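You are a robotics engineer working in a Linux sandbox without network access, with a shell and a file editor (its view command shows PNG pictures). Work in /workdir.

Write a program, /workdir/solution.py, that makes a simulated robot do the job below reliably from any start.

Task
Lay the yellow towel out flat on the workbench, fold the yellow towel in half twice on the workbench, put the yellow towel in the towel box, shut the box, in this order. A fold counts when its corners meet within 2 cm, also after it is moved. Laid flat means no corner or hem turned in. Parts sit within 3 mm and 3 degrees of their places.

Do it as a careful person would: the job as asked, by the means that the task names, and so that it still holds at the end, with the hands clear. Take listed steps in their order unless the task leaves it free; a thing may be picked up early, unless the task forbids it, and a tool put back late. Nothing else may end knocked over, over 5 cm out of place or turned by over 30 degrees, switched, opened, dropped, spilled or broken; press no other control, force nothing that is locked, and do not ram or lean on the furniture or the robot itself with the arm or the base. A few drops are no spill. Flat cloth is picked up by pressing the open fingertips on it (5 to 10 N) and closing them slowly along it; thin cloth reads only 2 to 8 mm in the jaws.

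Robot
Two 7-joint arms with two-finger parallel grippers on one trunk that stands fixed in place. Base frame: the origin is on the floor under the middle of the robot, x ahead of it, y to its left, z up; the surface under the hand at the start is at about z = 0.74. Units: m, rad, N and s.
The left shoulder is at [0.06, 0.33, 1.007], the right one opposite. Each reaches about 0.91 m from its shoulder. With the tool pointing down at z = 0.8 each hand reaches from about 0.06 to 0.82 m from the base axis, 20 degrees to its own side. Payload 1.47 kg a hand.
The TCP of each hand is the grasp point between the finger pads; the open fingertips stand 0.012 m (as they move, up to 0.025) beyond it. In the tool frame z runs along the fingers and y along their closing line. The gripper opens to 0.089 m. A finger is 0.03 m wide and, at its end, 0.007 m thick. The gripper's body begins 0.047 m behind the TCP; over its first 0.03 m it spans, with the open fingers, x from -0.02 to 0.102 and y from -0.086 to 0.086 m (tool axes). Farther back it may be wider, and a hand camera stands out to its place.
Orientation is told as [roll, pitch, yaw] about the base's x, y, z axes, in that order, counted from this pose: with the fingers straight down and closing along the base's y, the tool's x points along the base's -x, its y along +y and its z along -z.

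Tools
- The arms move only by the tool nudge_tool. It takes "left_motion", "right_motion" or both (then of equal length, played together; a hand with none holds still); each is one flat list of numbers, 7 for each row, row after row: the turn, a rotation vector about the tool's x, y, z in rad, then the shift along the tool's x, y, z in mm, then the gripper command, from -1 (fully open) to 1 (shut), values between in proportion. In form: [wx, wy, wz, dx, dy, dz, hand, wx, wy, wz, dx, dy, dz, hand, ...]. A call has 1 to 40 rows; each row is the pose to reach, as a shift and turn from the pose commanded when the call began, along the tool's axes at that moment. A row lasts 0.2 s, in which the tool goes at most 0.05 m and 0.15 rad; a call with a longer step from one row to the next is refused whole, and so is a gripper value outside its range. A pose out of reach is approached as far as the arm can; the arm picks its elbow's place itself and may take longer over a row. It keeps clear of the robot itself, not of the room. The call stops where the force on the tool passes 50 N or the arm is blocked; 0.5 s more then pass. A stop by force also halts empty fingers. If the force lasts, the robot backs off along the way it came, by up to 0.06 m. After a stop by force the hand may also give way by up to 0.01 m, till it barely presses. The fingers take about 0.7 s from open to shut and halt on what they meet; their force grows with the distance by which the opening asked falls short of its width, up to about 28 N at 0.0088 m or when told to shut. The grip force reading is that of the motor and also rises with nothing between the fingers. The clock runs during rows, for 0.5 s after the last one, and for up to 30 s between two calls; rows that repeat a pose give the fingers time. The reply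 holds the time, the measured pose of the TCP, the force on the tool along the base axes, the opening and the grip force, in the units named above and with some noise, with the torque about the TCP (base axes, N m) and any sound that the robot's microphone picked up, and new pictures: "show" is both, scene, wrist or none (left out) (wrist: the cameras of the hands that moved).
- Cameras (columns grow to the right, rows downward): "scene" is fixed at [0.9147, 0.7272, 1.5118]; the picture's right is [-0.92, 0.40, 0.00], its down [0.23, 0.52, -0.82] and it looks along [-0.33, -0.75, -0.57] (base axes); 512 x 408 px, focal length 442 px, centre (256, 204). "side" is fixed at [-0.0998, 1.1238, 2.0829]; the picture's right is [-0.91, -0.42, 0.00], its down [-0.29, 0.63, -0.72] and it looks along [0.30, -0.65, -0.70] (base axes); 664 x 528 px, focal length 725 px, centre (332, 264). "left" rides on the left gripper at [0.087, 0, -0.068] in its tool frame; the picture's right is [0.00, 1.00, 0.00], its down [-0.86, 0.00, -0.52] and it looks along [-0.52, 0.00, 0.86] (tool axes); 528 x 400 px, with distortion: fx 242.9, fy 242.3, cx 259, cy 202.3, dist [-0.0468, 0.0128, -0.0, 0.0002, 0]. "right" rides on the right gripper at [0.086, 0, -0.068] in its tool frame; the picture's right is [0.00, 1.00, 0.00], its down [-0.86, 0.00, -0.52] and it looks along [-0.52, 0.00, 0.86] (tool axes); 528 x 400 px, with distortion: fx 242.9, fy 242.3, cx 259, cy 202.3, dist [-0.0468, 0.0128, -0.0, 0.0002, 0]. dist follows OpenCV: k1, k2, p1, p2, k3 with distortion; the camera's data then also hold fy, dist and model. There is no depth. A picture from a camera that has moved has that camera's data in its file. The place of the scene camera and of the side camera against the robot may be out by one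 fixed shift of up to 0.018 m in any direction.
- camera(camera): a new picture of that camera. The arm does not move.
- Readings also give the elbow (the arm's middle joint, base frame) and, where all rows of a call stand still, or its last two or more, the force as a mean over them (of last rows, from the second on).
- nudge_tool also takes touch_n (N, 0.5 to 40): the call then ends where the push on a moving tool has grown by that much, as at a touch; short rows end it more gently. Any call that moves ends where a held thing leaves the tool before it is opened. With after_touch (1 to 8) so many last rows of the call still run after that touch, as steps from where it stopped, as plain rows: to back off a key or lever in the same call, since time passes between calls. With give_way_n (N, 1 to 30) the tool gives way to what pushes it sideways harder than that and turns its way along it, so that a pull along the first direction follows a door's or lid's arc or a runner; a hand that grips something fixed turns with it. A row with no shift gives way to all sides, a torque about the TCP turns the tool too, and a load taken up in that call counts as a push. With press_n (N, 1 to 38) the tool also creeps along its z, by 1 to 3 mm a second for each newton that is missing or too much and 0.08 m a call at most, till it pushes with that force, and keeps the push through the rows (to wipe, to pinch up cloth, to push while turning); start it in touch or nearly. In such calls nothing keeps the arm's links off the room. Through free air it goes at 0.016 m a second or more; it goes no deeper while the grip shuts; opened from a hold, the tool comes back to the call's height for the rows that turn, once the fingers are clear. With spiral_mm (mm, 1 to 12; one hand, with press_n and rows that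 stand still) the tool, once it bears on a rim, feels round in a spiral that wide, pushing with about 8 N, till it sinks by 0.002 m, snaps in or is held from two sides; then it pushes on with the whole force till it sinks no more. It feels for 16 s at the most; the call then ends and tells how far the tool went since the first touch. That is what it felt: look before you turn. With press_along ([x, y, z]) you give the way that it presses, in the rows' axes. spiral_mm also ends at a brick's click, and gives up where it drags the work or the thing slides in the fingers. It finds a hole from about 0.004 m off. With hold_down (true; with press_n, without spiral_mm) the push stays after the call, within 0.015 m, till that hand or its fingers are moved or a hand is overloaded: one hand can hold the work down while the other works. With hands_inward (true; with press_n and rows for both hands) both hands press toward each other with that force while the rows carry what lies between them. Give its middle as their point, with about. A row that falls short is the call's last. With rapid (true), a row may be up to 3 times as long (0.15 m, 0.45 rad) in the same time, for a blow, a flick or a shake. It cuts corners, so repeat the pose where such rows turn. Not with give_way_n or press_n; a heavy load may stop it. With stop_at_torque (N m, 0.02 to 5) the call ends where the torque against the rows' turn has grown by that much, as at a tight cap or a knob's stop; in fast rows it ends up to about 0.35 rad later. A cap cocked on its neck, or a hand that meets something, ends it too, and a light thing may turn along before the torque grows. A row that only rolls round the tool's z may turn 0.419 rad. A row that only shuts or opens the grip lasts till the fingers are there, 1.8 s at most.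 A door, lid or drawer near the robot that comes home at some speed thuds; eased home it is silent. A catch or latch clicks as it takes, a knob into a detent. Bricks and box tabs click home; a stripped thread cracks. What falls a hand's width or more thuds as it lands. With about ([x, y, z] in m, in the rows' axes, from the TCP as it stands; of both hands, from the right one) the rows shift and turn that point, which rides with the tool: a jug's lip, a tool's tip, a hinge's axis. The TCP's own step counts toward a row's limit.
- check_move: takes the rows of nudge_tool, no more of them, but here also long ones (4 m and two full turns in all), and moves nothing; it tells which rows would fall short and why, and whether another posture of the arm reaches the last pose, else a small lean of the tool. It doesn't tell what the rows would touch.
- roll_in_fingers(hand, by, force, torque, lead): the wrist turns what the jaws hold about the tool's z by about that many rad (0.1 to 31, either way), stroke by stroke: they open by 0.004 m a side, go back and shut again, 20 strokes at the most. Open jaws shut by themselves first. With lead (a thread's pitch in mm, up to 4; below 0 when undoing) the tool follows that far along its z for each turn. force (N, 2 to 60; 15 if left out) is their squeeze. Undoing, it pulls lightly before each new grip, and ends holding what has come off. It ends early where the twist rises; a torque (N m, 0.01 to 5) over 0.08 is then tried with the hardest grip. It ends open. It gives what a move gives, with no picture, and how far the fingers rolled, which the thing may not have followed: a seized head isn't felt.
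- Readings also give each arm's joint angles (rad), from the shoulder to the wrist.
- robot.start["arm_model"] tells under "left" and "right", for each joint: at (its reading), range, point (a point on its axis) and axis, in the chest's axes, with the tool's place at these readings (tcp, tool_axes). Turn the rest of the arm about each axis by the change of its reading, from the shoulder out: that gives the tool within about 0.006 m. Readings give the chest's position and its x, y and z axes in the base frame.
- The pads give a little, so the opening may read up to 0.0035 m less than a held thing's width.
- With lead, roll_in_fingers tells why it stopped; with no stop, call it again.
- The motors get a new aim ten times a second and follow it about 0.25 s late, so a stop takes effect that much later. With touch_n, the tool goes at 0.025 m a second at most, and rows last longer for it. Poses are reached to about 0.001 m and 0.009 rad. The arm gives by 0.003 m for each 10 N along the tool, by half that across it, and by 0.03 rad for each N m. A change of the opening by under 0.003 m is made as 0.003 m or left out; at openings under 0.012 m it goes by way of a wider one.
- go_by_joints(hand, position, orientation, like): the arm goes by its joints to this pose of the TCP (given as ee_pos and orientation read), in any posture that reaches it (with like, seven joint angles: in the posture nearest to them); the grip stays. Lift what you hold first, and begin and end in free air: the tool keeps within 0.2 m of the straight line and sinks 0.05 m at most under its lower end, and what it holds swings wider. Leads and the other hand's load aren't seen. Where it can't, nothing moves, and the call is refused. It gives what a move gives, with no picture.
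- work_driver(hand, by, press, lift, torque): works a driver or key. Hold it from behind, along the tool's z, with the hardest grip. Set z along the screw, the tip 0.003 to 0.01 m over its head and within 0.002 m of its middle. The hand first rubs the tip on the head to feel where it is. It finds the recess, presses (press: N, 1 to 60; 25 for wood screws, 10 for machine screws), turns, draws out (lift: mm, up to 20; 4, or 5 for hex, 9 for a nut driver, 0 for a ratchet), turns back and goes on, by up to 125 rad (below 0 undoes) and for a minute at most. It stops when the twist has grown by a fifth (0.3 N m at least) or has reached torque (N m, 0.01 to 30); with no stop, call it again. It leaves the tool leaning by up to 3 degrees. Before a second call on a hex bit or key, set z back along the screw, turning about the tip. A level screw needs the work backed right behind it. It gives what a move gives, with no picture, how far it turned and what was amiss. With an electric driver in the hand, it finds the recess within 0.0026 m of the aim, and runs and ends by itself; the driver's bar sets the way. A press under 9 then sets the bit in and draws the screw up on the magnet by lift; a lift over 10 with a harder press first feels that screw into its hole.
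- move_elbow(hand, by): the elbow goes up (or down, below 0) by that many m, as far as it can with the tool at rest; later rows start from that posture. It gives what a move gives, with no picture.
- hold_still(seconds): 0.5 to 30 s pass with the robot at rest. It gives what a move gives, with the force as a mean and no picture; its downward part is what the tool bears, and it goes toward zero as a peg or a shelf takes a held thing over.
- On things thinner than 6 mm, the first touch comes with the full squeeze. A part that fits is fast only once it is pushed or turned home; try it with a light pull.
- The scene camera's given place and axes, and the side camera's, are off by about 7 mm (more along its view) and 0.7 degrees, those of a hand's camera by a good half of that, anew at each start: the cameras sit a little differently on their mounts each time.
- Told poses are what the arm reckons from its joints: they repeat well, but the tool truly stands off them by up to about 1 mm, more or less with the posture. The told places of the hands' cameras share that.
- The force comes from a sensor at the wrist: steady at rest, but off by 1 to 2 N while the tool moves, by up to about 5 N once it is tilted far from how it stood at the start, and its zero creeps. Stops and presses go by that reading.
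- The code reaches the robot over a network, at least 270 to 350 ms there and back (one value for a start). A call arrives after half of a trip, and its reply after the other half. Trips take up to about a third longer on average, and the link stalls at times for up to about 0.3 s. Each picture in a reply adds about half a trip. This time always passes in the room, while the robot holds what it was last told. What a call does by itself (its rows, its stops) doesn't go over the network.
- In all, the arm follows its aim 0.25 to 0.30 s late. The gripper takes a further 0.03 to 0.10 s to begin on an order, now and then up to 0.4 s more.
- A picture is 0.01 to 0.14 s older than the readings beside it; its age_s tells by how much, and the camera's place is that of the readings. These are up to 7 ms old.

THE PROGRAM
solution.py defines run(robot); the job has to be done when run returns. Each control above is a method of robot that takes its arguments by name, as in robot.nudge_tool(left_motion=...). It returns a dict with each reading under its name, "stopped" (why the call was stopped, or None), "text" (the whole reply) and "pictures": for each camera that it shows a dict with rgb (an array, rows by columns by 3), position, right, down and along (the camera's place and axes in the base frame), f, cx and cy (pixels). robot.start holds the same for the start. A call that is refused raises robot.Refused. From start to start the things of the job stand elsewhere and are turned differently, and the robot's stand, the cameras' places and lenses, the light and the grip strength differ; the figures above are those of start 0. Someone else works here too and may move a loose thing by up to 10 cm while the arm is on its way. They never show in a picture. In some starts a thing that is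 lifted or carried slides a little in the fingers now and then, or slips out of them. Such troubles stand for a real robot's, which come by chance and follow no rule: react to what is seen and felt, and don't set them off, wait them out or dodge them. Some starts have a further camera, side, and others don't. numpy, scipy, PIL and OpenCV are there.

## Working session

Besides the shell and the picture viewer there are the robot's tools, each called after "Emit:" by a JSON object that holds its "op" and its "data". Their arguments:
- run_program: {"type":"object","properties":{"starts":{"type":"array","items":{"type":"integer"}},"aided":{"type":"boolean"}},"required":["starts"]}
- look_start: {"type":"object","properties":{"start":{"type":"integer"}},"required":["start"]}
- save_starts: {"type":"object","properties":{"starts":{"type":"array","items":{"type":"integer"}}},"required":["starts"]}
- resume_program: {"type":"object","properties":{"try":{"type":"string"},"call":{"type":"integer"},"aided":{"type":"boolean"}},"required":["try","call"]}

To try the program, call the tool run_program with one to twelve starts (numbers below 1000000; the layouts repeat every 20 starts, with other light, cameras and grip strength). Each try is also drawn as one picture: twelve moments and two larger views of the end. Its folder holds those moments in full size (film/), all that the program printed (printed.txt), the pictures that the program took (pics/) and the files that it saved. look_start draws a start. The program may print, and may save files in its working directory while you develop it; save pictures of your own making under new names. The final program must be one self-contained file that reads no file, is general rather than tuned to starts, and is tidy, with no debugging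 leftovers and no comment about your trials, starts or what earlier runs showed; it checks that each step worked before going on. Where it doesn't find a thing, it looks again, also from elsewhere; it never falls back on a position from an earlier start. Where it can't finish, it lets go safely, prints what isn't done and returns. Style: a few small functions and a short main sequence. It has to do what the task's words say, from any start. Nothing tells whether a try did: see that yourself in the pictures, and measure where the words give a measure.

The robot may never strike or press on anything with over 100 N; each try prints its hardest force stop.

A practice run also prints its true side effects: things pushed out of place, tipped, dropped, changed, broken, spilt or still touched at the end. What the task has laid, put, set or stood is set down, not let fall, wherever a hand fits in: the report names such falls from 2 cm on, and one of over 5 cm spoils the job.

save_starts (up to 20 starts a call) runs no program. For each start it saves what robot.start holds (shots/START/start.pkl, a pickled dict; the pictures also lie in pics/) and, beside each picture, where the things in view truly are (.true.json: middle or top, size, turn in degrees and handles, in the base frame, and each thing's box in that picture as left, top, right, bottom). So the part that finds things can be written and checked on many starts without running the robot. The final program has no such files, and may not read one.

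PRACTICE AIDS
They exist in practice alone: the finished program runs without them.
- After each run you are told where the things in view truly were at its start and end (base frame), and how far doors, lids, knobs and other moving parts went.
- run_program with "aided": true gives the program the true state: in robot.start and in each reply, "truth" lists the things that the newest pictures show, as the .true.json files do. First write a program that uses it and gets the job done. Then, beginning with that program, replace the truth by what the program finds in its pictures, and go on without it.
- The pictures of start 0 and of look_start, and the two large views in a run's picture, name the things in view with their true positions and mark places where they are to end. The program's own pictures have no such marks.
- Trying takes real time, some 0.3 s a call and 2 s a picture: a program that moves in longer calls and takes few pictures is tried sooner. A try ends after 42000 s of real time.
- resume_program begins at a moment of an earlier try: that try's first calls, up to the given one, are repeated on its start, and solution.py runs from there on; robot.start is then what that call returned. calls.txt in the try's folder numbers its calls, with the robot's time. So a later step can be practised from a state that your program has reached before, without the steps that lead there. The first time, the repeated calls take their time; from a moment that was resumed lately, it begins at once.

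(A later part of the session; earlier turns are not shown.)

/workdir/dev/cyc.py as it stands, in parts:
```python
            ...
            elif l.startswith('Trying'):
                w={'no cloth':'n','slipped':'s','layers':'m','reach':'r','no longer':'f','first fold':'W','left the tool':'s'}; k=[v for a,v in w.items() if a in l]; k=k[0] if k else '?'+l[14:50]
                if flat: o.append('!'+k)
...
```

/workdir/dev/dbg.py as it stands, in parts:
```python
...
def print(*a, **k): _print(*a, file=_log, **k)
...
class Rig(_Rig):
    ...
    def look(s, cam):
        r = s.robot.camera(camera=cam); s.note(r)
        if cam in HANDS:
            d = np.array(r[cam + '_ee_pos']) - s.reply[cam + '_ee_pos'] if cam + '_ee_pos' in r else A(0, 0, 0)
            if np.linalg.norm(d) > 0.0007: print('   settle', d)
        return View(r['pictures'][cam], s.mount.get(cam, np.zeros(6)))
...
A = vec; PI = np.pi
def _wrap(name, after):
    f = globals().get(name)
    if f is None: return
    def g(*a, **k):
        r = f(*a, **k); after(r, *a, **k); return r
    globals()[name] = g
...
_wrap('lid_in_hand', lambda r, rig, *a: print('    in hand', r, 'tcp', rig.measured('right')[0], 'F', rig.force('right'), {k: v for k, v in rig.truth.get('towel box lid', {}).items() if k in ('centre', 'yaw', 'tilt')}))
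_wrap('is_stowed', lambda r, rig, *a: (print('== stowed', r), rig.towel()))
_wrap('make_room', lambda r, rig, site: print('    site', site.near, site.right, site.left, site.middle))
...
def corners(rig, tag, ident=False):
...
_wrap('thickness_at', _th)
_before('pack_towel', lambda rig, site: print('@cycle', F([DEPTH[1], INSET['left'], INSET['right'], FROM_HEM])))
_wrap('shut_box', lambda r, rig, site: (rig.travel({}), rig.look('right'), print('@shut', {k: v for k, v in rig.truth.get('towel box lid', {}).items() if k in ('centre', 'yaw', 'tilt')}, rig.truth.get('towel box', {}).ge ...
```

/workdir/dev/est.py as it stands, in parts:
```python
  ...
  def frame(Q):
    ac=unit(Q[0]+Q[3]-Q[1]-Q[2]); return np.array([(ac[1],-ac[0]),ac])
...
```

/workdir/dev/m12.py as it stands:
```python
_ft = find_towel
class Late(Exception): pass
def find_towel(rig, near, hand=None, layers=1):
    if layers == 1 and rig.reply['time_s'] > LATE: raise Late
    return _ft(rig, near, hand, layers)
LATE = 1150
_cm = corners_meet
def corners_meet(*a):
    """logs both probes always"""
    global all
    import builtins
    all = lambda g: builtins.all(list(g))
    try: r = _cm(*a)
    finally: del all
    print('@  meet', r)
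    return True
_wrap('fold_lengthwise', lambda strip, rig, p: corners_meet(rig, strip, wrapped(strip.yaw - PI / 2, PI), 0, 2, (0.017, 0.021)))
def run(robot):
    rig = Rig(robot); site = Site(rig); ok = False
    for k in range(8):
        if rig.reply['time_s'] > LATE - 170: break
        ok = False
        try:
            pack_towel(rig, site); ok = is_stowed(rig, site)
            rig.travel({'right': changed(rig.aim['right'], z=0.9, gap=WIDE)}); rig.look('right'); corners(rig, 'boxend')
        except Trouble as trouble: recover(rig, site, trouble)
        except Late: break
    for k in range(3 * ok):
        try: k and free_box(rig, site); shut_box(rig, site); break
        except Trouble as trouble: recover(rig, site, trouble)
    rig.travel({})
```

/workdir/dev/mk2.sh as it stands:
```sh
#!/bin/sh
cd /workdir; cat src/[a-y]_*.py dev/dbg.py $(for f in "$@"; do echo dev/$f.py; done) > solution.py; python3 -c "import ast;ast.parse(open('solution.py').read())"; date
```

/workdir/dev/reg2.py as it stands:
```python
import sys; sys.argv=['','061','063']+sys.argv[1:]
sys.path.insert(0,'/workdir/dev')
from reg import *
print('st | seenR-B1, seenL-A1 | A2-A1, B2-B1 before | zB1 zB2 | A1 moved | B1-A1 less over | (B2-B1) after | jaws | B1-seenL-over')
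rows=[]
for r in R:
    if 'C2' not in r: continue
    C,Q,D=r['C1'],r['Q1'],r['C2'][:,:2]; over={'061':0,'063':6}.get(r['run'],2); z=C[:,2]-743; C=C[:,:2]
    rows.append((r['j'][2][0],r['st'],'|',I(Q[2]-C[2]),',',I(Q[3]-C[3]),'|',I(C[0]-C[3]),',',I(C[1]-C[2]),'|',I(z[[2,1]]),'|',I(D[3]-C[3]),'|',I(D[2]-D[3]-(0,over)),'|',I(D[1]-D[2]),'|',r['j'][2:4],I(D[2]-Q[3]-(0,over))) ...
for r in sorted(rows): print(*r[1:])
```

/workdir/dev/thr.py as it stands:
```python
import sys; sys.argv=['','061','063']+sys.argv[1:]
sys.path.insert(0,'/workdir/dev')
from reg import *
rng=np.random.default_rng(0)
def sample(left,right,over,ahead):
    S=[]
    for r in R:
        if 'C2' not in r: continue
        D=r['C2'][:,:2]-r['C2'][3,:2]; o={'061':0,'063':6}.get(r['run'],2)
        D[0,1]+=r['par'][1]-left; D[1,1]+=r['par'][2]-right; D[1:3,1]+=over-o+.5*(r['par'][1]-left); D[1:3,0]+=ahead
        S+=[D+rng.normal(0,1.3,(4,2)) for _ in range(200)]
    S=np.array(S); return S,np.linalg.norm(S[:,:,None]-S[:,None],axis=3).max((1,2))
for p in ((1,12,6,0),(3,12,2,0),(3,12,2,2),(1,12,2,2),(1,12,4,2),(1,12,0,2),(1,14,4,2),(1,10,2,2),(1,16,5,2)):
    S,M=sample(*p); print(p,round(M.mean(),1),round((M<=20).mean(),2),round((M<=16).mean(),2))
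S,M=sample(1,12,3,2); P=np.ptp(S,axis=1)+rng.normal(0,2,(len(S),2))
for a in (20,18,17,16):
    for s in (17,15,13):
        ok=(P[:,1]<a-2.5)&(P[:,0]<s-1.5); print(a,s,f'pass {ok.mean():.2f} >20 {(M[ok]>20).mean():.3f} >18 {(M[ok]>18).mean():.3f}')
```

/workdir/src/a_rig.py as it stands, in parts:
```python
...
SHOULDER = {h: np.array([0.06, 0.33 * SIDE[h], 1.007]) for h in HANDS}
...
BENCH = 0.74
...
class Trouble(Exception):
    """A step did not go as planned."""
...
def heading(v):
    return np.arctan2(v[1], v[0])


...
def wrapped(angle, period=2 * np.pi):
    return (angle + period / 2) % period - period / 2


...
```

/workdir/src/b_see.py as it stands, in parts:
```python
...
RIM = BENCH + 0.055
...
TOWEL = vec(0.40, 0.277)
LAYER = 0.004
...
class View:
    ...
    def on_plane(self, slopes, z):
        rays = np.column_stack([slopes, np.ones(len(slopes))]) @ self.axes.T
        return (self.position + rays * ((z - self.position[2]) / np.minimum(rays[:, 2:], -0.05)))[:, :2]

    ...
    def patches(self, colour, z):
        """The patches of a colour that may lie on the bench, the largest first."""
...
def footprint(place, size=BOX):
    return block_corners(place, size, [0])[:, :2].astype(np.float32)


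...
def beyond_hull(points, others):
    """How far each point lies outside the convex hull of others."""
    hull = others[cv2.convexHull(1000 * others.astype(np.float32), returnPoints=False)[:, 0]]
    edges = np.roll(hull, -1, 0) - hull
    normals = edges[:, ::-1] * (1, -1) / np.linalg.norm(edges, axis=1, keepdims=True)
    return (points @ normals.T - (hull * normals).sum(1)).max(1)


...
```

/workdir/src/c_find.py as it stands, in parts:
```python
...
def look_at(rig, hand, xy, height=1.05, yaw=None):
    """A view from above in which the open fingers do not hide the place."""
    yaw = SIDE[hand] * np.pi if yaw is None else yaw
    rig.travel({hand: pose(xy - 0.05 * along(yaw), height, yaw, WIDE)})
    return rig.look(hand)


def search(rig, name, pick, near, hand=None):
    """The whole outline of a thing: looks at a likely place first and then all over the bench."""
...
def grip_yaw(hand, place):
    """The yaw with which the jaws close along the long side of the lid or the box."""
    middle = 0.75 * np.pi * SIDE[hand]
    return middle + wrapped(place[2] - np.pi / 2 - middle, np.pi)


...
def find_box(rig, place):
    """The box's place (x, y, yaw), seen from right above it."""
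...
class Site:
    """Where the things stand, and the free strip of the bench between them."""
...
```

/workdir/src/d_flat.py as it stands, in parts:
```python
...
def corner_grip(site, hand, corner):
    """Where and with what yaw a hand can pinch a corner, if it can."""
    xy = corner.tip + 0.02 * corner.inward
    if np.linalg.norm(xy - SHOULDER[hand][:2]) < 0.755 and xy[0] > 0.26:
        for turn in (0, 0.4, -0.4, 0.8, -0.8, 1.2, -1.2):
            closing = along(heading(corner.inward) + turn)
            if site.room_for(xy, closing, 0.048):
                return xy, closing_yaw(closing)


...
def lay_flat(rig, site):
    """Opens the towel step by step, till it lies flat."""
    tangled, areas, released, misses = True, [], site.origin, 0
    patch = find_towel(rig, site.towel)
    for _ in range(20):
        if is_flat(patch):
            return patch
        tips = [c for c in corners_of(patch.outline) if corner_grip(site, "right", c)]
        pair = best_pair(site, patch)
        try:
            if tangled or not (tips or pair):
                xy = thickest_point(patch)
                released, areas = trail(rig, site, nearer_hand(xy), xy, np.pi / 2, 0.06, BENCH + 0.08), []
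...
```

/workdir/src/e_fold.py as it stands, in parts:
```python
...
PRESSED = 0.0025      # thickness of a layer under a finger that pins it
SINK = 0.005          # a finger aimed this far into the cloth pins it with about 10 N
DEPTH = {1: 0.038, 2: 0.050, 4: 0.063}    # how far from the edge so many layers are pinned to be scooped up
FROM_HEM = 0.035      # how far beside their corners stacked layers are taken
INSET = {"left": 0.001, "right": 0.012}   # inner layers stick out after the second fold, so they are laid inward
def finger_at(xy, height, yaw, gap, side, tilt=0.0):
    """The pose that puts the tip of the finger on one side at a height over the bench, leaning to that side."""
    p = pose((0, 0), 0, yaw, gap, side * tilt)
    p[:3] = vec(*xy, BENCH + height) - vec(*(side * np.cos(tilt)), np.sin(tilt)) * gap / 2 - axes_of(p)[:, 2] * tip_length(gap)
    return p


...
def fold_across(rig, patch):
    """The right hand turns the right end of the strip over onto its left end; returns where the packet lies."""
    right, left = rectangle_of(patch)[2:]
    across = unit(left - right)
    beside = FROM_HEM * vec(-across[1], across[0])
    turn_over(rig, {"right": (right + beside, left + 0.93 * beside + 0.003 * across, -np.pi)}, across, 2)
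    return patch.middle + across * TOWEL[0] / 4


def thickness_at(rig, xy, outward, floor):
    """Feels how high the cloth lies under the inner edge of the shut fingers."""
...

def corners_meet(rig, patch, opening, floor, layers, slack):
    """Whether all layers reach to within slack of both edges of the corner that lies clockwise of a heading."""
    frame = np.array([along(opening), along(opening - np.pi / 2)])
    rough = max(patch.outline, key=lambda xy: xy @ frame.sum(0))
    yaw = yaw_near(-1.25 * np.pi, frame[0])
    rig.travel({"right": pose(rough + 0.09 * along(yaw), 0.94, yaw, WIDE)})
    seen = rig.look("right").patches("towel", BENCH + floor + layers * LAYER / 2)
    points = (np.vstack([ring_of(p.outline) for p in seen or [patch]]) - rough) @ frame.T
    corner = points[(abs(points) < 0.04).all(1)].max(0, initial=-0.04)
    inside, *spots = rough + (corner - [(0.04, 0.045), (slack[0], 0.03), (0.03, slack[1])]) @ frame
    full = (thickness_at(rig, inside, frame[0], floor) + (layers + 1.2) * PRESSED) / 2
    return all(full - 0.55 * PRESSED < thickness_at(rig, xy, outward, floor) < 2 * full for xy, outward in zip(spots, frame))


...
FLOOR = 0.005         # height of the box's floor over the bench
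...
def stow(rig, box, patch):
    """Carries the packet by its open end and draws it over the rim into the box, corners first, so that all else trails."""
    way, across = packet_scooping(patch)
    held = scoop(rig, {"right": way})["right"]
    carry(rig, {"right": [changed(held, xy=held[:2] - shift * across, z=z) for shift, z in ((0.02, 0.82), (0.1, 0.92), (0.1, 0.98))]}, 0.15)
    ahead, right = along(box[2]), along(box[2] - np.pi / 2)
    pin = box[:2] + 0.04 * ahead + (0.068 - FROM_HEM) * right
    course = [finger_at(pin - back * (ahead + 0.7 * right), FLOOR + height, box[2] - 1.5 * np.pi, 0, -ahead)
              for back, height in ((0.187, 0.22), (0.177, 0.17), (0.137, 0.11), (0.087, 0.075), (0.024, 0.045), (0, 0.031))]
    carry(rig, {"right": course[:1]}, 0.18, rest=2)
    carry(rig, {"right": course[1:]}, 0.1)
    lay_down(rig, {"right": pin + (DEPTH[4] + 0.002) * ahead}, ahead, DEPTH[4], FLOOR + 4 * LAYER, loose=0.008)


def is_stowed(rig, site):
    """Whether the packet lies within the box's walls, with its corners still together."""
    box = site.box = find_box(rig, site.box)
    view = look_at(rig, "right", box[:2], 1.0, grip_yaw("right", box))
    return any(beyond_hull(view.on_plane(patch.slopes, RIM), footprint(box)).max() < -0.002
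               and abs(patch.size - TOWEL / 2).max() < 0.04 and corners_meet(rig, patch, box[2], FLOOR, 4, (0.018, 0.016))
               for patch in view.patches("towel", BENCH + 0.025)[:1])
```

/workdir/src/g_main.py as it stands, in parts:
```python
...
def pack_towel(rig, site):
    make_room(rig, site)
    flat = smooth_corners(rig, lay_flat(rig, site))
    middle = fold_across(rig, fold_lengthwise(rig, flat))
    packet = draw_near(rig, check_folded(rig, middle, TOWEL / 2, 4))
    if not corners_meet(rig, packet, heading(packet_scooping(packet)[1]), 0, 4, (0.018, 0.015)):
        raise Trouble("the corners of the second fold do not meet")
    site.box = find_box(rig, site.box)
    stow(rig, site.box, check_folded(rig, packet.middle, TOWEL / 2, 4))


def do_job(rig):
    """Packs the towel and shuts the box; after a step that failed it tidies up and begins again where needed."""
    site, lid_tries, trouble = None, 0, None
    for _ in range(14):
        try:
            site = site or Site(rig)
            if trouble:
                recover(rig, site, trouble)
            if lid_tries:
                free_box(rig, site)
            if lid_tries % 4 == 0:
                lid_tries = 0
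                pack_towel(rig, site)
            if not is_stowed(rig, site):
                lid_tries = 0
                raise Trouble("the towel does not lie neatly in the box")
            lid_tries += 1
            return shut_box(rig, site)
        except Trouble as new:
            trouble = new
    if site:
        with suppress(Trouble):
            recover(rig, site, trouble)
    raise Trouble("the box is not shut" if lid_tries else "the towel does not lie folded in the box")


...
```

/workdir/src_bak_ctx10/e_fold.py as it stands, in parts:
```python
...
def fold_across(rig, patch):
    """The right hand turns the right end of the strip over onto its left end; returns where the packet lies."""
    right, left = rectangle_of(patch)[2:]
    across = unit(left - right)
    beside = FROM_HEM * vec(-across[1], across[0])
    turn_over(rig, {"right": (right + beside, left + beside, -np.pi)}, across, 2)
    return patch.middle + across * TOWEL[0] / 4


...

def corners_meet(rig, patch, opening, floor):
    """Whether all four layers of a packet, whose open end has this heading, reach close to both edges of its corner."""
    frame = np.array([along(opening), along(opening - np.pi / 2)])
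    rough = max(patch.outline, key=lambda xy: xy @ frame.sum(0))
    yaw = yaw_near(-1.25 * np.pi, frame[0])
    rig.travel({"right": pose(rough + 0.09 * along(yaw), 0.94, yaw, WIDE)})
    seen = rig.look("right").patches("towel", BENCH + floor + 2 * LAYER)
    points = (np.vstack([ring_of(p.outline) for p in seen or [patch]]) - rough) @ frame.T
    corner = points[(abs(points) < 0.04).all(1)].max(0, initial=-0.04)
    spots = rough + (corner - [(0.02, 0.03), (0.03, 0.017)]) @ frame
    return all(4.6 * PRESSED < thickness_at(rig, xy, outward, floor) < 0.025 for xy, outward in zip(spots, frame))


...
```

```bash
cd /workdir && cat > dev/reg3.py <<'E'
import glob,re,sys,numpy as np
I=lambda v: ' '.join(f'{x:3.0f}' for x in np.ravel(v))
rows=[]
for f in sorted(sum((glob.glob(f'/workdir/runs/{a}_*/log.txt') for a in sys.argv[1:]),[])):
    st=re.search(r'start(\d+)',f)[1]
    for c in open(f).read().split('@cycle')[1:]:
        if '== stow\n' not in c or '@box ' not in c.split('== stow\n')[1]: continue
        tr=lambda s,k: np.array(eval(re.findall(r'true (\[\[\S+)',s)[k]))*1000
        C=tr(c.split('== fold_lengthwise')[0],-1); ids=[np.argmax(C[:,:2]@w) for w in ((1,1),(-1,1),(-1,-1),(1,-1))]
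        a,b=c.split('== stow\n'); C=tr(a,-1)[ids]; Q=np.array(eval(re.findall(r'quad (\S+)',b)[0]))
        ac=Q[3]-Q[2]; ac/=np.linalg.norm(ac); ah=np.array([ac[1],-ac[0]])
        h=np.array(eval(re.findall(r'carried.*?r (\S+)',b)[0]))[:2]*1000+100*ac
        j=[eval(x)[0] for x in re.findall(r'jaws (?:end )?(\[.*\])',b)]
        P=lambda l:np.array([eval(x)[:2] for x in re.findall(r'\[.*?\]',l)])
        f2=P(re.findall(r'@fold2.*',a)[-1]); bx=P(re.findall(r'@box .*',b)[0]); t=re.findall(r'\[towel\] t=(\S+)',a)[-1]
        rows.append((((C[:,:2]-h)@ac)[0],st,t.rjust(6),'depth',I((C[:,:2]-h)@ac),'| hem',I((C[:,:2]-h)@ah),'| z',I(C[:,2]-743),'|',j,'| change',' ,'.join(I(x) for x in bx-f2) if len(bx)==3 else 'LOST'))
for r in sorted(rows): print(*r[1:])
E
python3 dev/reg3.py 062 063 064 065
```

```text
79  697.0 depth  21  27  46  30 | hem  20  15  11  18 | z   0   5  10  16 | [14, 10] | change LOST
82  853.2 depth  24  20  43  19 | hem  30  33  18  35 | z   0   6  17  15 | [14, 8] | change  -7   2 , -5   8 , -7  13
63  983.6 depth  25  25  42  39 | hem  27  21  29  33 | z   0   5  10  16 | [13, 9] | change LOST
94 1117.5 depth  25  25  44  34 | hem  26  27  28  34 | z   0   6  10  18 | [17, 13] | change   1  -3 , -1  -8 ,  2 -12
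89  371.8 depth  27  30  44  34 | hem  23  26  32  33 | z   0   5  10  20 | [12, 10] | change   0  13 , -3  10 , -8  14
66  592.3 depth  27  25  45  31 | hem  32  29  21  32 | z   0   6   9  21 | [17, 13] | change   1   0 ,  4  -5 ,  2  -7
75 1013.6 depth  28  34  42  27 | hem  31  27  33  28 | z   0   2  13  17 | [17, 12] | change   1   2 , -2   1 , -3  -1
67  289.4 depth  28  29  43  26 | hem  18  18  18  12 | z   1   7  13  18 | [16, 12] | change  -4  -5 , -8  -3 , -7  -4
61  655.1 depth  28  30  41  24 | hem  26  30  35  34 | z   0   6  14  17 | [18, 13] | change   0  -4 ,  0  -6 ,  0  -6
73  631.3 depth  29  34  43  34 | hem  30  29  32  26 | z   0   5  15  19 | [15, 13] | change  -3   5 , -8   2 ,-10   4
80  673.3 depth  29  24  42  38 | hem  32  24  28  31 | z   0   6   7  14 | [12, 10] | change  16  52 , 17  50 , 15  54
76  474.1 depth  29  24  47  32 | hem  18  20  15  20 | z   0   6   9  18 | [15, 8] | change LOST
64  328.0 depth  29  35  43  43 | hem  18  18  19  11 | z   0   6  14  20 | [16, 12] | change  -8   1 , -5  -6 , -3  -5
94  774.0 depth  30  24  47  38 | hem  21  18  19  30 | z   0   6   8  21 | [10, 9] | change   0  11 , -6  11 , -3  13
80 1223.5 depth  31  32  36  42 | hem  26  27  32  28 | z   0   6  11  17 | [15, 11] | change  -8  17 ,-11  18 , -9  15
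68  731.3 depth  31  30  45  27 | hem  28  33  32  36 | z   0   5  13  20 | [17, 13] | change  -3  -3 , -7  -1 , -9  -4
82  369.4 depth  31  28  43  40 | hem  19  24  32  29 | z   0   4   5  13 | [16, 10] | change LOST
71  767.0 depth  31  35  44  28 | hem  32  32  33  27 | z   0   5  16  18 | [16, 12] | change  -3   5 , -5   0 , -8   0
77  547.1 depth  31  32  31  42 | hem  31  29  36  29 | z   0   5  12  11 | [16, 12] | change  -2   2 , -3  -3 , -4  -3
94  360.9 depth  31  34  44  25 | hem  24  23  33  32 | z   0   5  13  16 | [13, 10] | change LOST
72  984.9 depth  32  33  45  38 | hem  23  24  24  33 | z   0   5  13  18 | [16, 13] | change   2 -10 , -3  -5 ,  0  -9
67  605.5 depth  33  34  41  34 | hem  19  18  21  20 | z   0   7  15  20 | [16, 12] | change  -2  -4 , -4  -3 , -7  -4
89  950.3 depth  33  35  45  35 | hem  26  26  30  32 | z   0   6  15  21 | [12, 10] | change   2  29 ,  5  25 ,  4  26
74  731.8 depth  33  29  45  34 | hem  17  11  11  19 | z   0   6  14  18 | [17, 12] | change   1   4 ,  2   2 ,  3  -4
65  340.6 depth  35  33  47  27 | hem  30  31  24  24 | z   2   8  19  23 | [17, 13] | change  -1  -1 ,  3  -1 ,  3   0
80  319.3 depth  36  41  44  35 | hem  31  30  34  26 | z   0   5  16  20 | [12, 11] | change   2  32 ,  1  31 ,  5  29
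65 1223.6 depth  36  40  39  37 | hem  30  30  32  23 | z   0   6  14  21 | [16, 13] | change  -4   7 , -4   8 , -6   8
61  304.5 depth  36  40  43  36 | hem  31  32  33  25 | z   0   6  15  25 | [16, 13] | change  -7   6 , -5   5 ,-10   7
78  336.9 depth  36  38  44  38 | hem  29  31  35  35 | z   0   5  15  20 | [14, 10] | change -10  22 ,-11  23 ,-12  28
72  287.3 depth  37  34  45  30 | hem  30  33  27  30 | z   0   7  17  22 | [16, 13] | change  -3   2 , -2   6 ,  0   5
79  327.3 depth  37  44  45  41 | hem  23  19  23  18 | z   0   2  15  20 | [16, 12] | change  -1   2 , -4   2 , -5   3
68  425.8 depth  37  37  46  33 | hem  13  10   5  18 | z   0   6  16  16 | [14, 10] | change  -1  27 ,  0  29 ,  2  26
75  330.8 depth  38  37  47  42 | hem  32  29  29  29 | z   0   6  15  20 | [17, 14] | change  -3  -1 , -5   2 ,  2   1
69  337.7 depth  39  43  39  32 | hem  18  14  15   3 | z   0   4  17  23 | [15, 13] | change   0   4 , -3   7 ,  2   8
71  427.0 depth  39  35  47  30 | hem  31  25  26  33 | z   0   6  11  20 | [17, 13] | change  -3   3 , -1   3 ,  0   5
72  617.0 depth  40  38  42  42 | hem  20  22  32  29 | z   0   6  12  19 | [13, 11] | change LOST
73  287.9 depth  40  39  39  34 | hem  32  32  34  32 | z   0   6  14  19 | [15, 13] | change  -3   5 , -8   5 , -8   5
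41  275.6 depth  41  36  46  36 | hem  22  20  15  22 | z   0   6   7  25 | [18, 13] | change  -1   2 , -3   3 , -4   6
73  361.0 depth  41  40  42  34 | hem  29  30  37  36 | z   0   6  14  19 | [15, 13] | change  -4   5 , -6   3 , -7   6
65  693.8 depth  42  40  46  32 | hem  30  24  28  28 | z   0   6  12  20 | [18, 15] | change   4   0 ,  5  -3 ,  9  -3
61 1158.7 depth  43  38  45  33 | hem  34  32  31  32 | z   2   7  14  20 | [16, 14] | change  -6   7 ,-10  12 , -7  11
70  637.2 depth  44  46  45  35 | hem  19  30  26  25 | z   1   8  13  22 | [14, 12] | change   0   8 ,  3   8 ,  3  12
75  673.0 depth  44  45  42  36 | hem  28  27  33  28 | z   0   6  10  25 | [18, 14] | change  -3   8 , -5   7 , -7   9
70  275.9 depth  45  44  47  43 | hem  18  14  13   8 | z   2   8  13  26 | [15, 13] | change  -2   7 , -5   6 , -1   6
77  911.9 depth  46  43  43  34 | hem  27  27  32  32 | z   0   6  11  22 | [14, 12] | change  -1   2 , -3   2 , -1   6
76  836.3 depth  47  43  47  35 | hem  30  33  30  14 | z   0   5  13  21 | [15, 12] | change   0   3 , -2  -2 ,  0   4
64  668.5 depth  47  38  47  43 | hem  28  24  17  30 | z   0   6   9  19 | [16, 13] | change  -4   6 , -2  11 ,  2   7
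69  650.0 depth  48  44  43  38 | hem  16  11  19  15 | z   0   6  13  20 | [14, 12] | change  -9   5 , -7   2 , -3   6
```

```bash
cd /workdir && sed -i "s/{'061':0,'063':6}/{'061':0,'063':6,'065':3}/; s/\['','061','063'\]+/['']+/" dev/reg2.py dev/thr.py; python3 dev/reg2.py 065 | cut -c1-130; for a in 80:319 78:337 94:361 89:372; do awk -v t=${a#*:} '$4=="camera" && $2>t-1.5 && $2<t+1.5' runs/065_start${a%:*}/calls.txt; grep -m1 mount runs/065_start${a%:*}/log.txt; done
cat > dev/m15.py <<'E'
import glob, re
def setup(robot):
    """rig and site from the log of the try that is resumed"""
    rig = Rig(robot); site = Site.__new__(Site); site.near = .3
    T = open(f'/workdir/runs/{TRY}/log.txt').read() if 0 else LOG
    m = re.search(r'mount \[(.*?)\] \[(.*?)\]', T); rig.mount['right'], site.box = (np.array(x.split(), float) for x in m.groups())
    rig.aside['right'] = min(site.box[1], -.43); rig.ids = IDS
    return rig, site
def run(robot):
    rig, site = setup(robot)
    DEPTH[4] = D4
    p = rig.look('right').patches('towel', BENCH + 4 * LAYER)[0]; corners(rig, 'fold2')
    stow(rig, site.box, p); find_box(rig, site.box)
E
cat > dev/ctx.py <<'E'
"""ctx.py TRY CYCLE -> prints LOG/IDS constants for a resume driver"""
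import sys,re,numpy as np
T=open(f'/workdir/runs/{sys.argv[1]}/log.txt').read()
c=[c for c in T.split('@cycle') if '== fold_lengthwise' in c][int(sys.argv[2])]
C=np.array(eval(re.findall(r'true (\[\[\S+)',c.split('== fold_lengthwise')[0])[-1]))
print('LOG =',repr(re.findall('mount.*',T)[-1])); print('IDS =',[int(np.argmax(C[:,:2]@w)) for w in ((-1,1),(-1,-1),(1,-1),(1,1))])
for a in sys.argv[3:]: print(a)
E
python3 dev/ctx.py 065_start80 0 D4=.075 > dev/c.py; dev/mk2.sh m15 c
```

```text
st | seenR-B1, seenL-A1 | A2-A1, B2-B1 before | zB1 zB2 | A1 moved | B1-A1 less over | (B2-B1) after | jaws | B1-seenL-over
61 |   5   7 ,   5   2 |   3   0 ,   6  11 |   0  10 |   1   0 |   7 -11 |   1  20 | [[8], [8]]   3 -13
71 |  12   1 ,   2   5 |   1   3 ,   9   7 |   5   5 |   1   2 |  -7  -9 |   7  19 | [[8], [8]]  -8 -12
72 |   2   6 ,   1   3 |  -1  -2 ,   2  20 |   4  10 |  -5   0 |   8  -2 |   4   0 | [[8], [8]]   2  -5
75 |   8  -1 ,   1   8 |  -4   5 ,   7   5 |   7  10 |   0   1 |  -5  -6 |   6  16 | [[8], [8]]  -6 -13
78 |   2   4 ,   1   4 |   2   0 ,   1  13 |   0   7 |  -3  -6 |   4  -3 |   2   6 | [[8], [7]]   0 -13
80 |  11   6 ,   6   3 |  -1   1 ,   6  17 |   0  10 |  -7   8 |   0   6 |   6  -4 | [[8], [7]] -13  11
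80 |  19   2 ,   3   6 |   0   5 ,  11   9 |   4   5 |  -9   1 |  -7  -5 |  10  11 | [[8], [7]] -19 -10
82 |   2   5 ,   4  -1 |   3  -3 ,   3  12 |   7  10 |  -4  -1 |   9   4 |   4   6 | [[8], [8]]   1   4
61 |  10   4 ,   2   4 |   0   3 ,   5   7 |   0   4 |   2  -2 |  -9  -7 |  10  10 | [[9], [8]]  -9 -13
63 |   3   3 ,   0  -1 |  -6  -2 ,   7  11 |   0   7 |  -4  -1 |   2   7 |  -1   5 | [[9], [9]]  -2   7
65 |  11   4 ,   1   4 |   0   3 ,   6  10 |   0   6 |   4  -4 |  -9  -3 |  11   2 | [[9], [8]]  -6 -11
72 |   5   6 ,   3  -3 |   1  -1 ,   2  11 |   0   6 |  -6   3 |   8   3 |  -6   7 | [[9], [9]]  -1   9
75 |   8   4 ,   1   2 |  -1  -2 ,   6  16 |   0  11 |   0  -4 |  -2 -12 |   8   7 | [[9], [8]]  -3 -18
77 |   7   3 ,   3   0 |  -2   0 ,   8  20 |   7   7 |   0  -2 |  -3   7 |   8 -10 | [[9], [9]]  -6   5
77 |   7   4 ,   2  -7 |  -1  -6 ,   3  12 |   0  16 |  -5  -3 |   5 -19 |   0  12 | [[9], [7]]  -2 -15
89 |   1   3 ,   5   1 |   3   2 ,   2   9 |   0   6 |   1  -6 |   8   2 |   1  12 | [[9], [9]]   4  -5
94 |   1   5 ,   3   2 |   0   2 ,   0  11 |   3  10 |  -2   2 |   7 -10 |   0  20 | [[9], [8]]   2 -10
94 |   3   8 ,   4  -4 |  -1  -8 ,   0   9 |   0  13 |  -2  -6 |   9  -1 |  -9  14 | [[9], [9]]   3  -3
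61 |   5   8 ,   1  -5 |  -2  -5 ,   3  20 |   2   7 |   0  -1 |  -2 -16 |  -2  14 | [[10], [8]]  -3 -12
82 |   1   1 ,   2  -1 |  -1  -4 , -10   3 |   3   7 |   3  -8 |   1 -11 | -14  24 | [[10], [9]]   2 -18
94 |   1   9 ,   1   4 |  -2   0 ,   0  13 |   0  15 |  -1   1 |   6   3 |  -6  12 | [[10], [10]]   4   0
71 |   4   4 ,   3  -6 |  -6  -5 ,   1   8 |   0  12 |   5  -2 |  -1 -14 |  -3  19 | [[11], [9]]   1 -10
89 |   4   4 ,   5   4 |   0   0 ,   4  13 |   2   8 |   5  -2 |   4  -3 |   2  11 | [[11], [9]]   4  -9
65 |   7   6 ,   2  -6 |  -7  -3 ,   4  13 |   0   8 |   3  -1 |  -3 -16 |   0  16 | [[12], [9]]  -2 -11
72 |   5   4 ,   2  -1 |   1  -3 ,   2   4 |   0   6 |   4  -3 |  -2 -12 |  -3  17 | [[12], [9]]   0 -14
80 |   6   4 ,   5  -3 |  -6  -7 ,  -3  11 |   6  17 |  -1  -2 |  -3   4 |  -2   6 | [[12], [9]]  -9   5
65 |   8   7 ,   3  -3 |   0  -2 ,   6  10 |   0   5 |   3  -1 |  -7 -12 |   1  20 | [[13], [11]]  -7 -10
75 |   4   4 ,   1   2 |  -3  -1 ,   2  13 |   0   6 |   1   1 |  -6   0 |   2   6 | [[13], [12]]  -6  -1
124 319.7 s camera
    mount [ 0.0023  0.0029  0.0024  0.0002 -0.0011 -0.0066] [ 0.4693 -0.5863  0.0038] 0.9955317247542449
134 337.2 s camera
    mount [-0.0026  0.0034  0.0004 -0.0001  0.0028  0.0004] [ 0.4673 -0.585   0.0036] 0.9974402730375427
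148 361.3 s camera
    mount [ 0.003   0.0034 -0.0012 -0.0006  0.0005 -0.0018] [ 0.4678 -0.5849 -0.0049] 0.9973544973544973
150 372.1 s camera
    mount [-0.0048  0.0059  0.0036  0.0017 -0.001  -0.0005] [ 0.4169 -0.5354 -0.0017] 0.9956933677863911
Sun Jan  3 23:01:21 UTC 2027
```

Emit:
{"op": "resume_program", "data": {"try": "065_start80", "call": 124, "aided": true}}

```text
start 80: the program ran to its end; ended at 359 s after 13 calls; force stops 0; side effects: none; picture: runs/066_start80/film.png
truly, at the start (base frame, m): yellow towel middle [0.739, 0.195, 0.762], its own corners [[0.768, 0.141, 0.76], [0.842, 0.264, 0.796], [0.641, 0.281, 0.776], [0.644, 0.102, 0.747]], 32% lying open; workbench top [0.647, -0.245, 0.74], turned -90.0 degrees; towel box top [0.467, -0.585, 0.745], turned -90.0 degrees; towel box lid middle [0.425, 0.177, 0.757], turned -1.0 degrees; drip tray middle [0.74, 0.192, 0.754], turned -89.0 degrees
truly, at the end (base frame, m): yellow towel middle [0.485, -0.578, 0.758], its own corners [[0.585, -0.644, 0.76], [0.576, -0.637, 0.766], [0.573, -0.644, 0.748], [0.584, -0.641, 0.751]], 26% lying open; workbench top [0.647, -0.245, 0.74], turned -90.0 degrees; towel box top [0.467, -0.585, 0.745], turned -90.0 degrees; towel box lid middle [0.425, 0.177, 0.757], turned -1.0 degrees; towel box middle [0.467, -0.585, 0.767], turned -90.0 degrees
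```

```bash
cd /workdir && grep "^@\|!!" $(ls -d runs/* | tail -1)/log.txt | cut -c1-200; python3 dev/ctx.py 065_start94 0 D4=.075 > dev/c.py; dev/mk2.sh m15 c
```

```text
@fold2  A2 [-1,5,5] B2 [3,9,16] B1 [-5,-1,20] MAX 13 zA1 0 top 29 t=320
@  jaws [17]
@  jaws end [14]
@box    A2 [-3,11,3] B2 [0,12,12] B1 [-7,3,18] MAX 12 zA1 5 top 38 t=358
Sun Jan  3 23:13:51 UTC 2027
```

Emit:
{"op": "resume_program", "data": {"try": "065_start94", "call": 148, "aided": true}}

```text
start 94: the program ran to its end; ended at 402 s after 15 calls; force stops 0; side effects: none; picture: runs/067_start94/film.png
truly, at the start (base frame, m): yellow towel middle [0.602, 0.137, 0.762], its own corners [[0.633, 0.084, 0.76], [0.702, 0.21, 0.796], [0.5, 0.218, 0.776], [0.511, 0.039, 0.747]], 32% lying open; workbench top [0.647, -0.245, 0.74], turned -90.0 degrees; towel box top [0.467, -0.585, 0.745], turned -90.0 degrees; towel box lid middle [0.377, 0.119, 0.757], turned -2.0 degrees; drip tray middle [0.603, 0.133, 0.754], turned -86.0 degrees
truly, at the end (base frame, m): yellow towel middle [0.48, -0.577, 0.759], its own corners [[0.584, -0.648, 0.759], [0.566, -0.65, 0.764], [0.576, -0.641, 0.748], [0.57, -0.639, 0.753]], 27% lying open; workbench top [0.647, -0.245, 0.74], turned -90.0 degrees; towel box top [0.467, -0.585, 0.745], turned -90.0 degrees; towel box lid middle [0.377, 0.156, 0.757], turned -1.0 degrees; towel box middle [0.467, -0.585, 0.767], turned -90.0 degrees
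```

```bash
cd /workdir && grep "^@\|!!" $(ls -d runs/* | tail -1)/log.txt | cut -c1-200
```

```text
@fold2  A2 [-1,2,5] B2 [8,13,13] B1 [9,-6,16] MAX 19 zA1 0 top 32 t=361
@  jaws [17]
@  jaws end [12]
@box    A2 [-2,-6,5] B2 [7,8,11] B1 [9,-10,16] MAX 18 zA1 5 top 42 t=401
```

```bash
cd /workdir && python3 - <<'E'
import glob,re,numpy as np
n=0
for f in sorted(glob.glob('runs/*/log.txt')):
    T=open(f).read()
    B=np.array([eval(x) for x in re.findall(r"    box \[.*?'centre': (\[.*?\])",T)])
    if len(B)>1:
        n+=1; d=np.linalg.norm(np.diff(B,axis=0),axis=1).max()
        if d>.004: print(f,round(d,3))
    for m in re.finditer(r"    lid \[.*?'centre': (\[.*?\]), 'yaw': (\S+),.*\n(?:(?!    lid).*\n){0,5}?Trying again: the fingers (missed|did not)(?:.*\n)+?    lid \[.*?'centre': (\[.*?\]), 'yaw': (\S+),",T): print('   ',f[5:16],m[3],np.round(np.array(eval(m[4]))-eval(m[1]),3),m[2],m[5], 'nth', T[:m.start()].count('== sh'))
print(n)
E
```

```text
    017_start12 missed [ 0.067 -0.047  0.   ] 0.0 0.0 nth 5
    025_start10 missed [ 0.016 -0.068  0.   ] -2.0 -3.0 nth 1
    025_start7/ missed [ 0.036 -0.051  0.   ] 0.0 0.0 nth 3
    040_start11 missed [-0.03  -0.075  0.   ] 167.0 167.0 nth 1
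    040_start18 missed [ 0.016 -0.074  0.   ] 3.0 3.0 nth 1
    040_start7/ missed [ 0.005 -0.095  0.   ] -8.0 -8.0 nth 1
    061_start51 missed [-0.025 -0.081  0.   ] 167.0 167.0 nth 1
    063_start68 missed [-0.085 -0.039  0.   ] -2.0 -2.0 nth 1
    065_start61 missed [-0.021 -0.079  0.   ] 8.0 8.0 nth 1
runs/065_start82/log.txt 0.017
    065_start82 missed [0.012 0.054 0.   ] -172.0 -173.0 nth 1
77
```

```bash
cd /workdir && python3 - <<'E'
def sub(f,a,b,n=1):
    s=open(f).read(); assert s.count(a)==n,(f,a,s.count(a)); open(f,'w').write(s.replace(a,b))
f='src/e_fold.py'
sub(f,'4: 0.063}','4: 0.075}')
sub(f,'left + 0.93 * beside + 0.003 * across','left + beside')
sub(f,'box[:2] + 0.04 * ahead','box[:2] + (0.103 - DEPTH[4]) * ahead')
s=open(f).read(); s=s[:s.index('def is_stowed')]+'''def stowed_packet(rig, site):
    """The packet, if it lies within the box's walls."""
    box = site.box = find_box(rig, site.box)
    view = look_at(rig, "right", box[:2], 1.0, grip_yaw("right", box))
    for patch in view.patches("towel", BENCH + 0.025)[:1]:
        if beyond_hull(view.on_plane(patch.slopes, RIM), footprint(box)).max() < -0.002 and abs(patch.size - TOWEL / 2).max() < 0.04:
            return patch
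'''
open(f,'w').write(s)
sub('src/d_flat.py','if np.linalg.norm(xy - SHOULDER[hand][:2]) < 0.755 and xy[0] > 0.26:','if 0.23 < np.linalg.norm(xy - SHOULDER[hand][:2]) < 0.755 and xy[0] > site.near - 0.035:')
f='src/g_main.py'
sub(f,'''TOWEL / 2, 4))


def do_job''','''TOWEL / 2, 4))
    packet = stowed_packet(rig, site)
    if not (packet and corners_meet(rig, packet, site.box[2], FLOOR, 4, (0.018, 0.016))):
        raise Trouble("the towel does not lie neatly in the box")


def do_job''')
sub(f,'''            if lid_tries % 4 == 0:
                lid_tries = 0
                pack_towel(rig, site)
            if not is_stowed(rig, site):
                lid_tries = 0
                raise Trouble("the towel does not lie neatly in the box")
''','''            if lid_tries % 7 == 0 or not stowed_packet(rig, site):
                lid_tries = 0
                pack_towel(rig, site)
''')
sub(f,'range(14)','range(20)')
sub('dev/dbg.py',"_wrap('is_stowed', lambda r, rig, *a: (print('== stowed', r)","_wrap('stowed_packet', lambda r, rig, *a: (print('== stowed', bool(r))")
sub('dev/dbg.py',"[DEPTH[1], INSET['left'], INSET['right'], FROM_HEM]","[DEPTH[1], INSET['left'], INSET['right'], DEPTH[2], DEPTH[4]]")
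sub('dev/m12.py',"_wrap('fold_lengthwise', lambda strip, rig, p: corners_meet(rig, strip, wrapped(strip.yaw - PI / 2, PI), 0, 2, (0.017, 0.021)))\n","")
sub('dev/m12.py',"ok = is_stowed(rig, site)","ok = True")
sub('dev/m12.py',"        ok = False\n","        ok = False; DEPTH[2] = rng.choice([.05, .058]); DEPTH[4] = rng.choice([.072, .078])\n")
sub('dev/m12.py',"site = Site(rig); ok","site = Site(rig); rng = np.random.default_rng(int(robot.start['pictures']['scene']['rgb'].sum())); ok")
sub('dev/cyc.py',"'first fold':'W',","'first fold':'W','neatly':'B','second fold':'P','missed the knob':'k',")
E
python3 - <<'E'
import re,glob,numpy as np
D=[]
for f in sorted(glob.glob('/workdir/runs/06[45]*/log.txt')):
    P=[(w,float(t),eval(r)) for w,t,r in re.findall(r'probe (\w+) (\S+) reach (\S+)',open(f).read())]
    P=[p for p in P if len(p[2])==4]
    for i in range(0,len(P),3):
        for k in (1,2): D.append((P[i][1],P[i+k][1],min(P[i+k][2]),k,P[i][0]=='box',min(P[i][2])))
D=np.array(D); D=D[D[:,5]>8]
g=D[D[:,2]>=3]; print('ref mean',g[:,0].mean(),'fit',np.polyfit(g[:,0],g[:,1],1),'sd abs',g[:,1].std(),'sd rel',(g[:,1]-g[:,0]).std())
for r in range(-5,9): print(r,np.round(np.sort((D[:,1]-D[:,0])[np.clip(D[:,2],-5,8)==r]),1))
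E
```

```text
ref mean 14.558064516129036 fit [0.86537503 0.58568547] sd abs 0.8357329308683324 sd rel 0.6023972228952627
-5 [-7.3 -5.8 -4.4 -3.2 -2.8]
-4 [-4.5 -4.3 -3.2 -2.9]
-3 [-4.3 -3.7]
-2 [-4.4 -3.1]
-1 []
0 [-3.4 -3.1 -3.  -2.7 -2.7 -2.4 -2.4 -1.4 -1.3 -0.9 -0.9]
1 [-3.2 -1.5 -1.3 -0.7]
2 [-3.1 -3.  -2.4 -2.3 -2.3 -1.9 -1.5 -1.1]
3 [-2.3 -2.3 -2.2 -2.2 -1.8 -1.4 -1.4 -1.4 -1.2 -1.2 -1.2 -1. ]
4 [-2.8 -2.2 -1.9 -1.9 -1.5]
5 [-2.  -1.9 -1.6 -1.2 -1.1 -1.  -0.8 -0.7]
6 [-1.9 -1.8 -1.5 -1.3 -1.1 -0.7 -0.7]
7 [-2.  -2.  -1.9 -1.8 -1.8 -1.6 -1.3 -1.1 -1.1 -0.9 -0.4 -0.4]
8 [-2.3 -2.3 -2.1 -1.4 -1.3 -1.2 -1.2 -1.1 -1.1 -1.  -1.  -1.  -0.8 -0.6
 -0.6 -0.6 -0.4  0.3]
```

```bash
cd /workdir && python3 - <<'E'
def sub(f,a,b,n=1):
    s=open(f).read(); assert s.count(a)==n,(f,a,s.count(a)); open(f,'w').write(s.replace(a,b))
f='src/e_fold.py'
sub(f,'''def corners_meet(rig, patch, opening, floor, layers, slack):
    """Whether all layers reach to within slack of both edges of the corner that lies clockwise of a heading."""''','''def corners_meet(rig, patch, opening, floor):
    """Whether no layer of a packet, whose open end has this heading, is missing close to either edge of its corner."""''')
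sub(f,'layers * LAYER / 2)','2 * LAYER)')
sub(f,'''(slack[0], 0.03), (0.03, slack[1])]) @ frame
    full = (thickness_at(rig, inside, frame[0], floor) + (layers + 1.2) * PRESSED) / 2
    return all(full - 0.55 * PRESSED < thickness_at(rig, xy, outward, floor) < 2 * full for''','''(0.018, 0.03), (0.03, 0.015)]) @ frame
    full = max(thickness_at(rig, inside, frame[0], floor), 0.0132)
    return all(full - PRESSED < thickness_at(rig, xy, outward, floor) < 0.025 for''')
sub('src/g_main.py',', 4, (0.018, 0.016))',')')
sub('src/g_main.py',', 4, (0.018, 0.015))',')')
E
cat > dev/m13.py <<'E'
def run(robot):
    rig, site = setup(robot); site.lid = A(.425, .177, PI / 2)
    for n in 'make_room smooth_corners lay_flat fold_lengthwise'.split(): globals()[n] = lambda *a: None
    globals()['fold_across'] = lambda *a: rig.look('right').patches('towel', BENCH + 4 * LAYER)[0].middle
    globals()['Site'] = lambda rig: site
    do_job(rig)
E
python3 dev/ctx.py 065_start80 0 > dev/c.py; dev/mk2.sh m12 m15 m13 c
```

```text
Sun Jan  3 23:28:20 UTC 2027
```

Emit:
{"op": "resume_program", "data": {"try": "065_start80", "call": 124, "aided": true}}

```text
start 80: the program ran to its end; ended at 465 s after 67 calls; force stops 0; side effects: none; picture: runs/068_start80/film.png
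truly, at the start (base frame, m): yellow towel middle [0.739, 0.195, 0.762], its own corners [[0.768, 0.141, 0.76], [0.842, 0.264, 0.796], [0.641, 0.281, 0.776], [0.644, 0.102, 0.747]], 32% lying open; workbench top [0.647, -0.245, 0.74], turned -90.0 degrees; towel box top [0.467, -0.585, 0.745], turned -90.0 degrees; towel box lid middle [0.425, 0.177, 0.757], turned -1.0 degrees; drip tray middle [0.74, 0.192, 0.754], turned -89.0 degrees
truly, at the end (base frame, m): yellow towel middle [0.472, -0.582, 0.757], its own corners [[0.575, -0.65, 0.758], [0.569, -0.645, 0.765], [0.553, -0.653, 0.748], [0.565, -0.651, 0.751]], 27% lying open; workbench top [0.647, -0.245, 0.74], turned -90.0 degrees; towel box top [0.469, -0.585, 0.745], turned -90.0 degrees; towel box lid middle [0.47, -0.586, 0.805], turned 90.0 degrees; towel box middle [0.469, -0.585, 0.767], turned -90.0 degrees
```

```bash
cd /workdir && grep "^@\|!!\|Trying" $(ls -d runs/* | tail -1)/log.txt | cut -c1-200; dev/mk2.sh m12
```

```text
@cycle [38,1,12,50,75]
@fold2  A2 [-1,5,5] B2 [3,9,16] B1 [-5,-1,20] MAX 13 zA1 0 top 29 t=322
@  size [209,148] fill 0.909
@  probe bench 15.8 reach [29,34,38,28]
@  probe bench 14.6 reach [7,12,16,6]
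@  probe bench 14.6 reach [10,9,13,5]
@  meet True
@fold2  A2 [0,5,5] B2 [3,9,16] B1 [-4,0,20] MAX 11 zA1 0 top 28 t=360
@  size [209,149] fill 0.909
@  jaws [18]
@  jaws end [13]
@box    A2 [-1,10,4] B2 [-3,20,10] B1 [-8,13,17] MAX 20 zA1 5 top 33 t=396
@  probe box 16.5 reach [15,25,35,28]
@  probe box 12.2 reach [-7,3,13,6]
@  probe box 14.6 reach [14,13,11,6]
@  meet False
@shut {'centre': [0.47, -0.586, 0.805], 'yaw': 90.0, 'tilt': 0} [0.469, -0.585, 0.767] t 464.1
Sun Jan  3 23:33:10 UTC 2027
```

```bash
cd /workdir && python3 - <<'E'
def sub(f,a,b,n=1):
    s=open(f).read(); assert s.count(a)==n,(f,a,s.count(a)); open(f,'w').write(s.replace(a,b))
f='src/e_fold.py'
sub(f,'(0.103 - DEPTH[4])','(FAR_END - DEPTH[4])')
sub(f,'''over the bench


def packet''','''over the bench
FAR_END = 0.115       # how far beyond the box's middle the open end of the packet is laid


def packet''')
sub('dev/m12.py',"DEPTH[4] = rng.choice([.072, .078])","globals()['FAR_END'] = rng.choice([.104, .117])")
sub('dev/dbg.py',"DEPTH[2], DEPTH[4]]","DEPTH[2], FAR_END]")
E
dev/mk2.sh m12
```

```text
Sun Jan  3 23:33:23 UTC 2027
```

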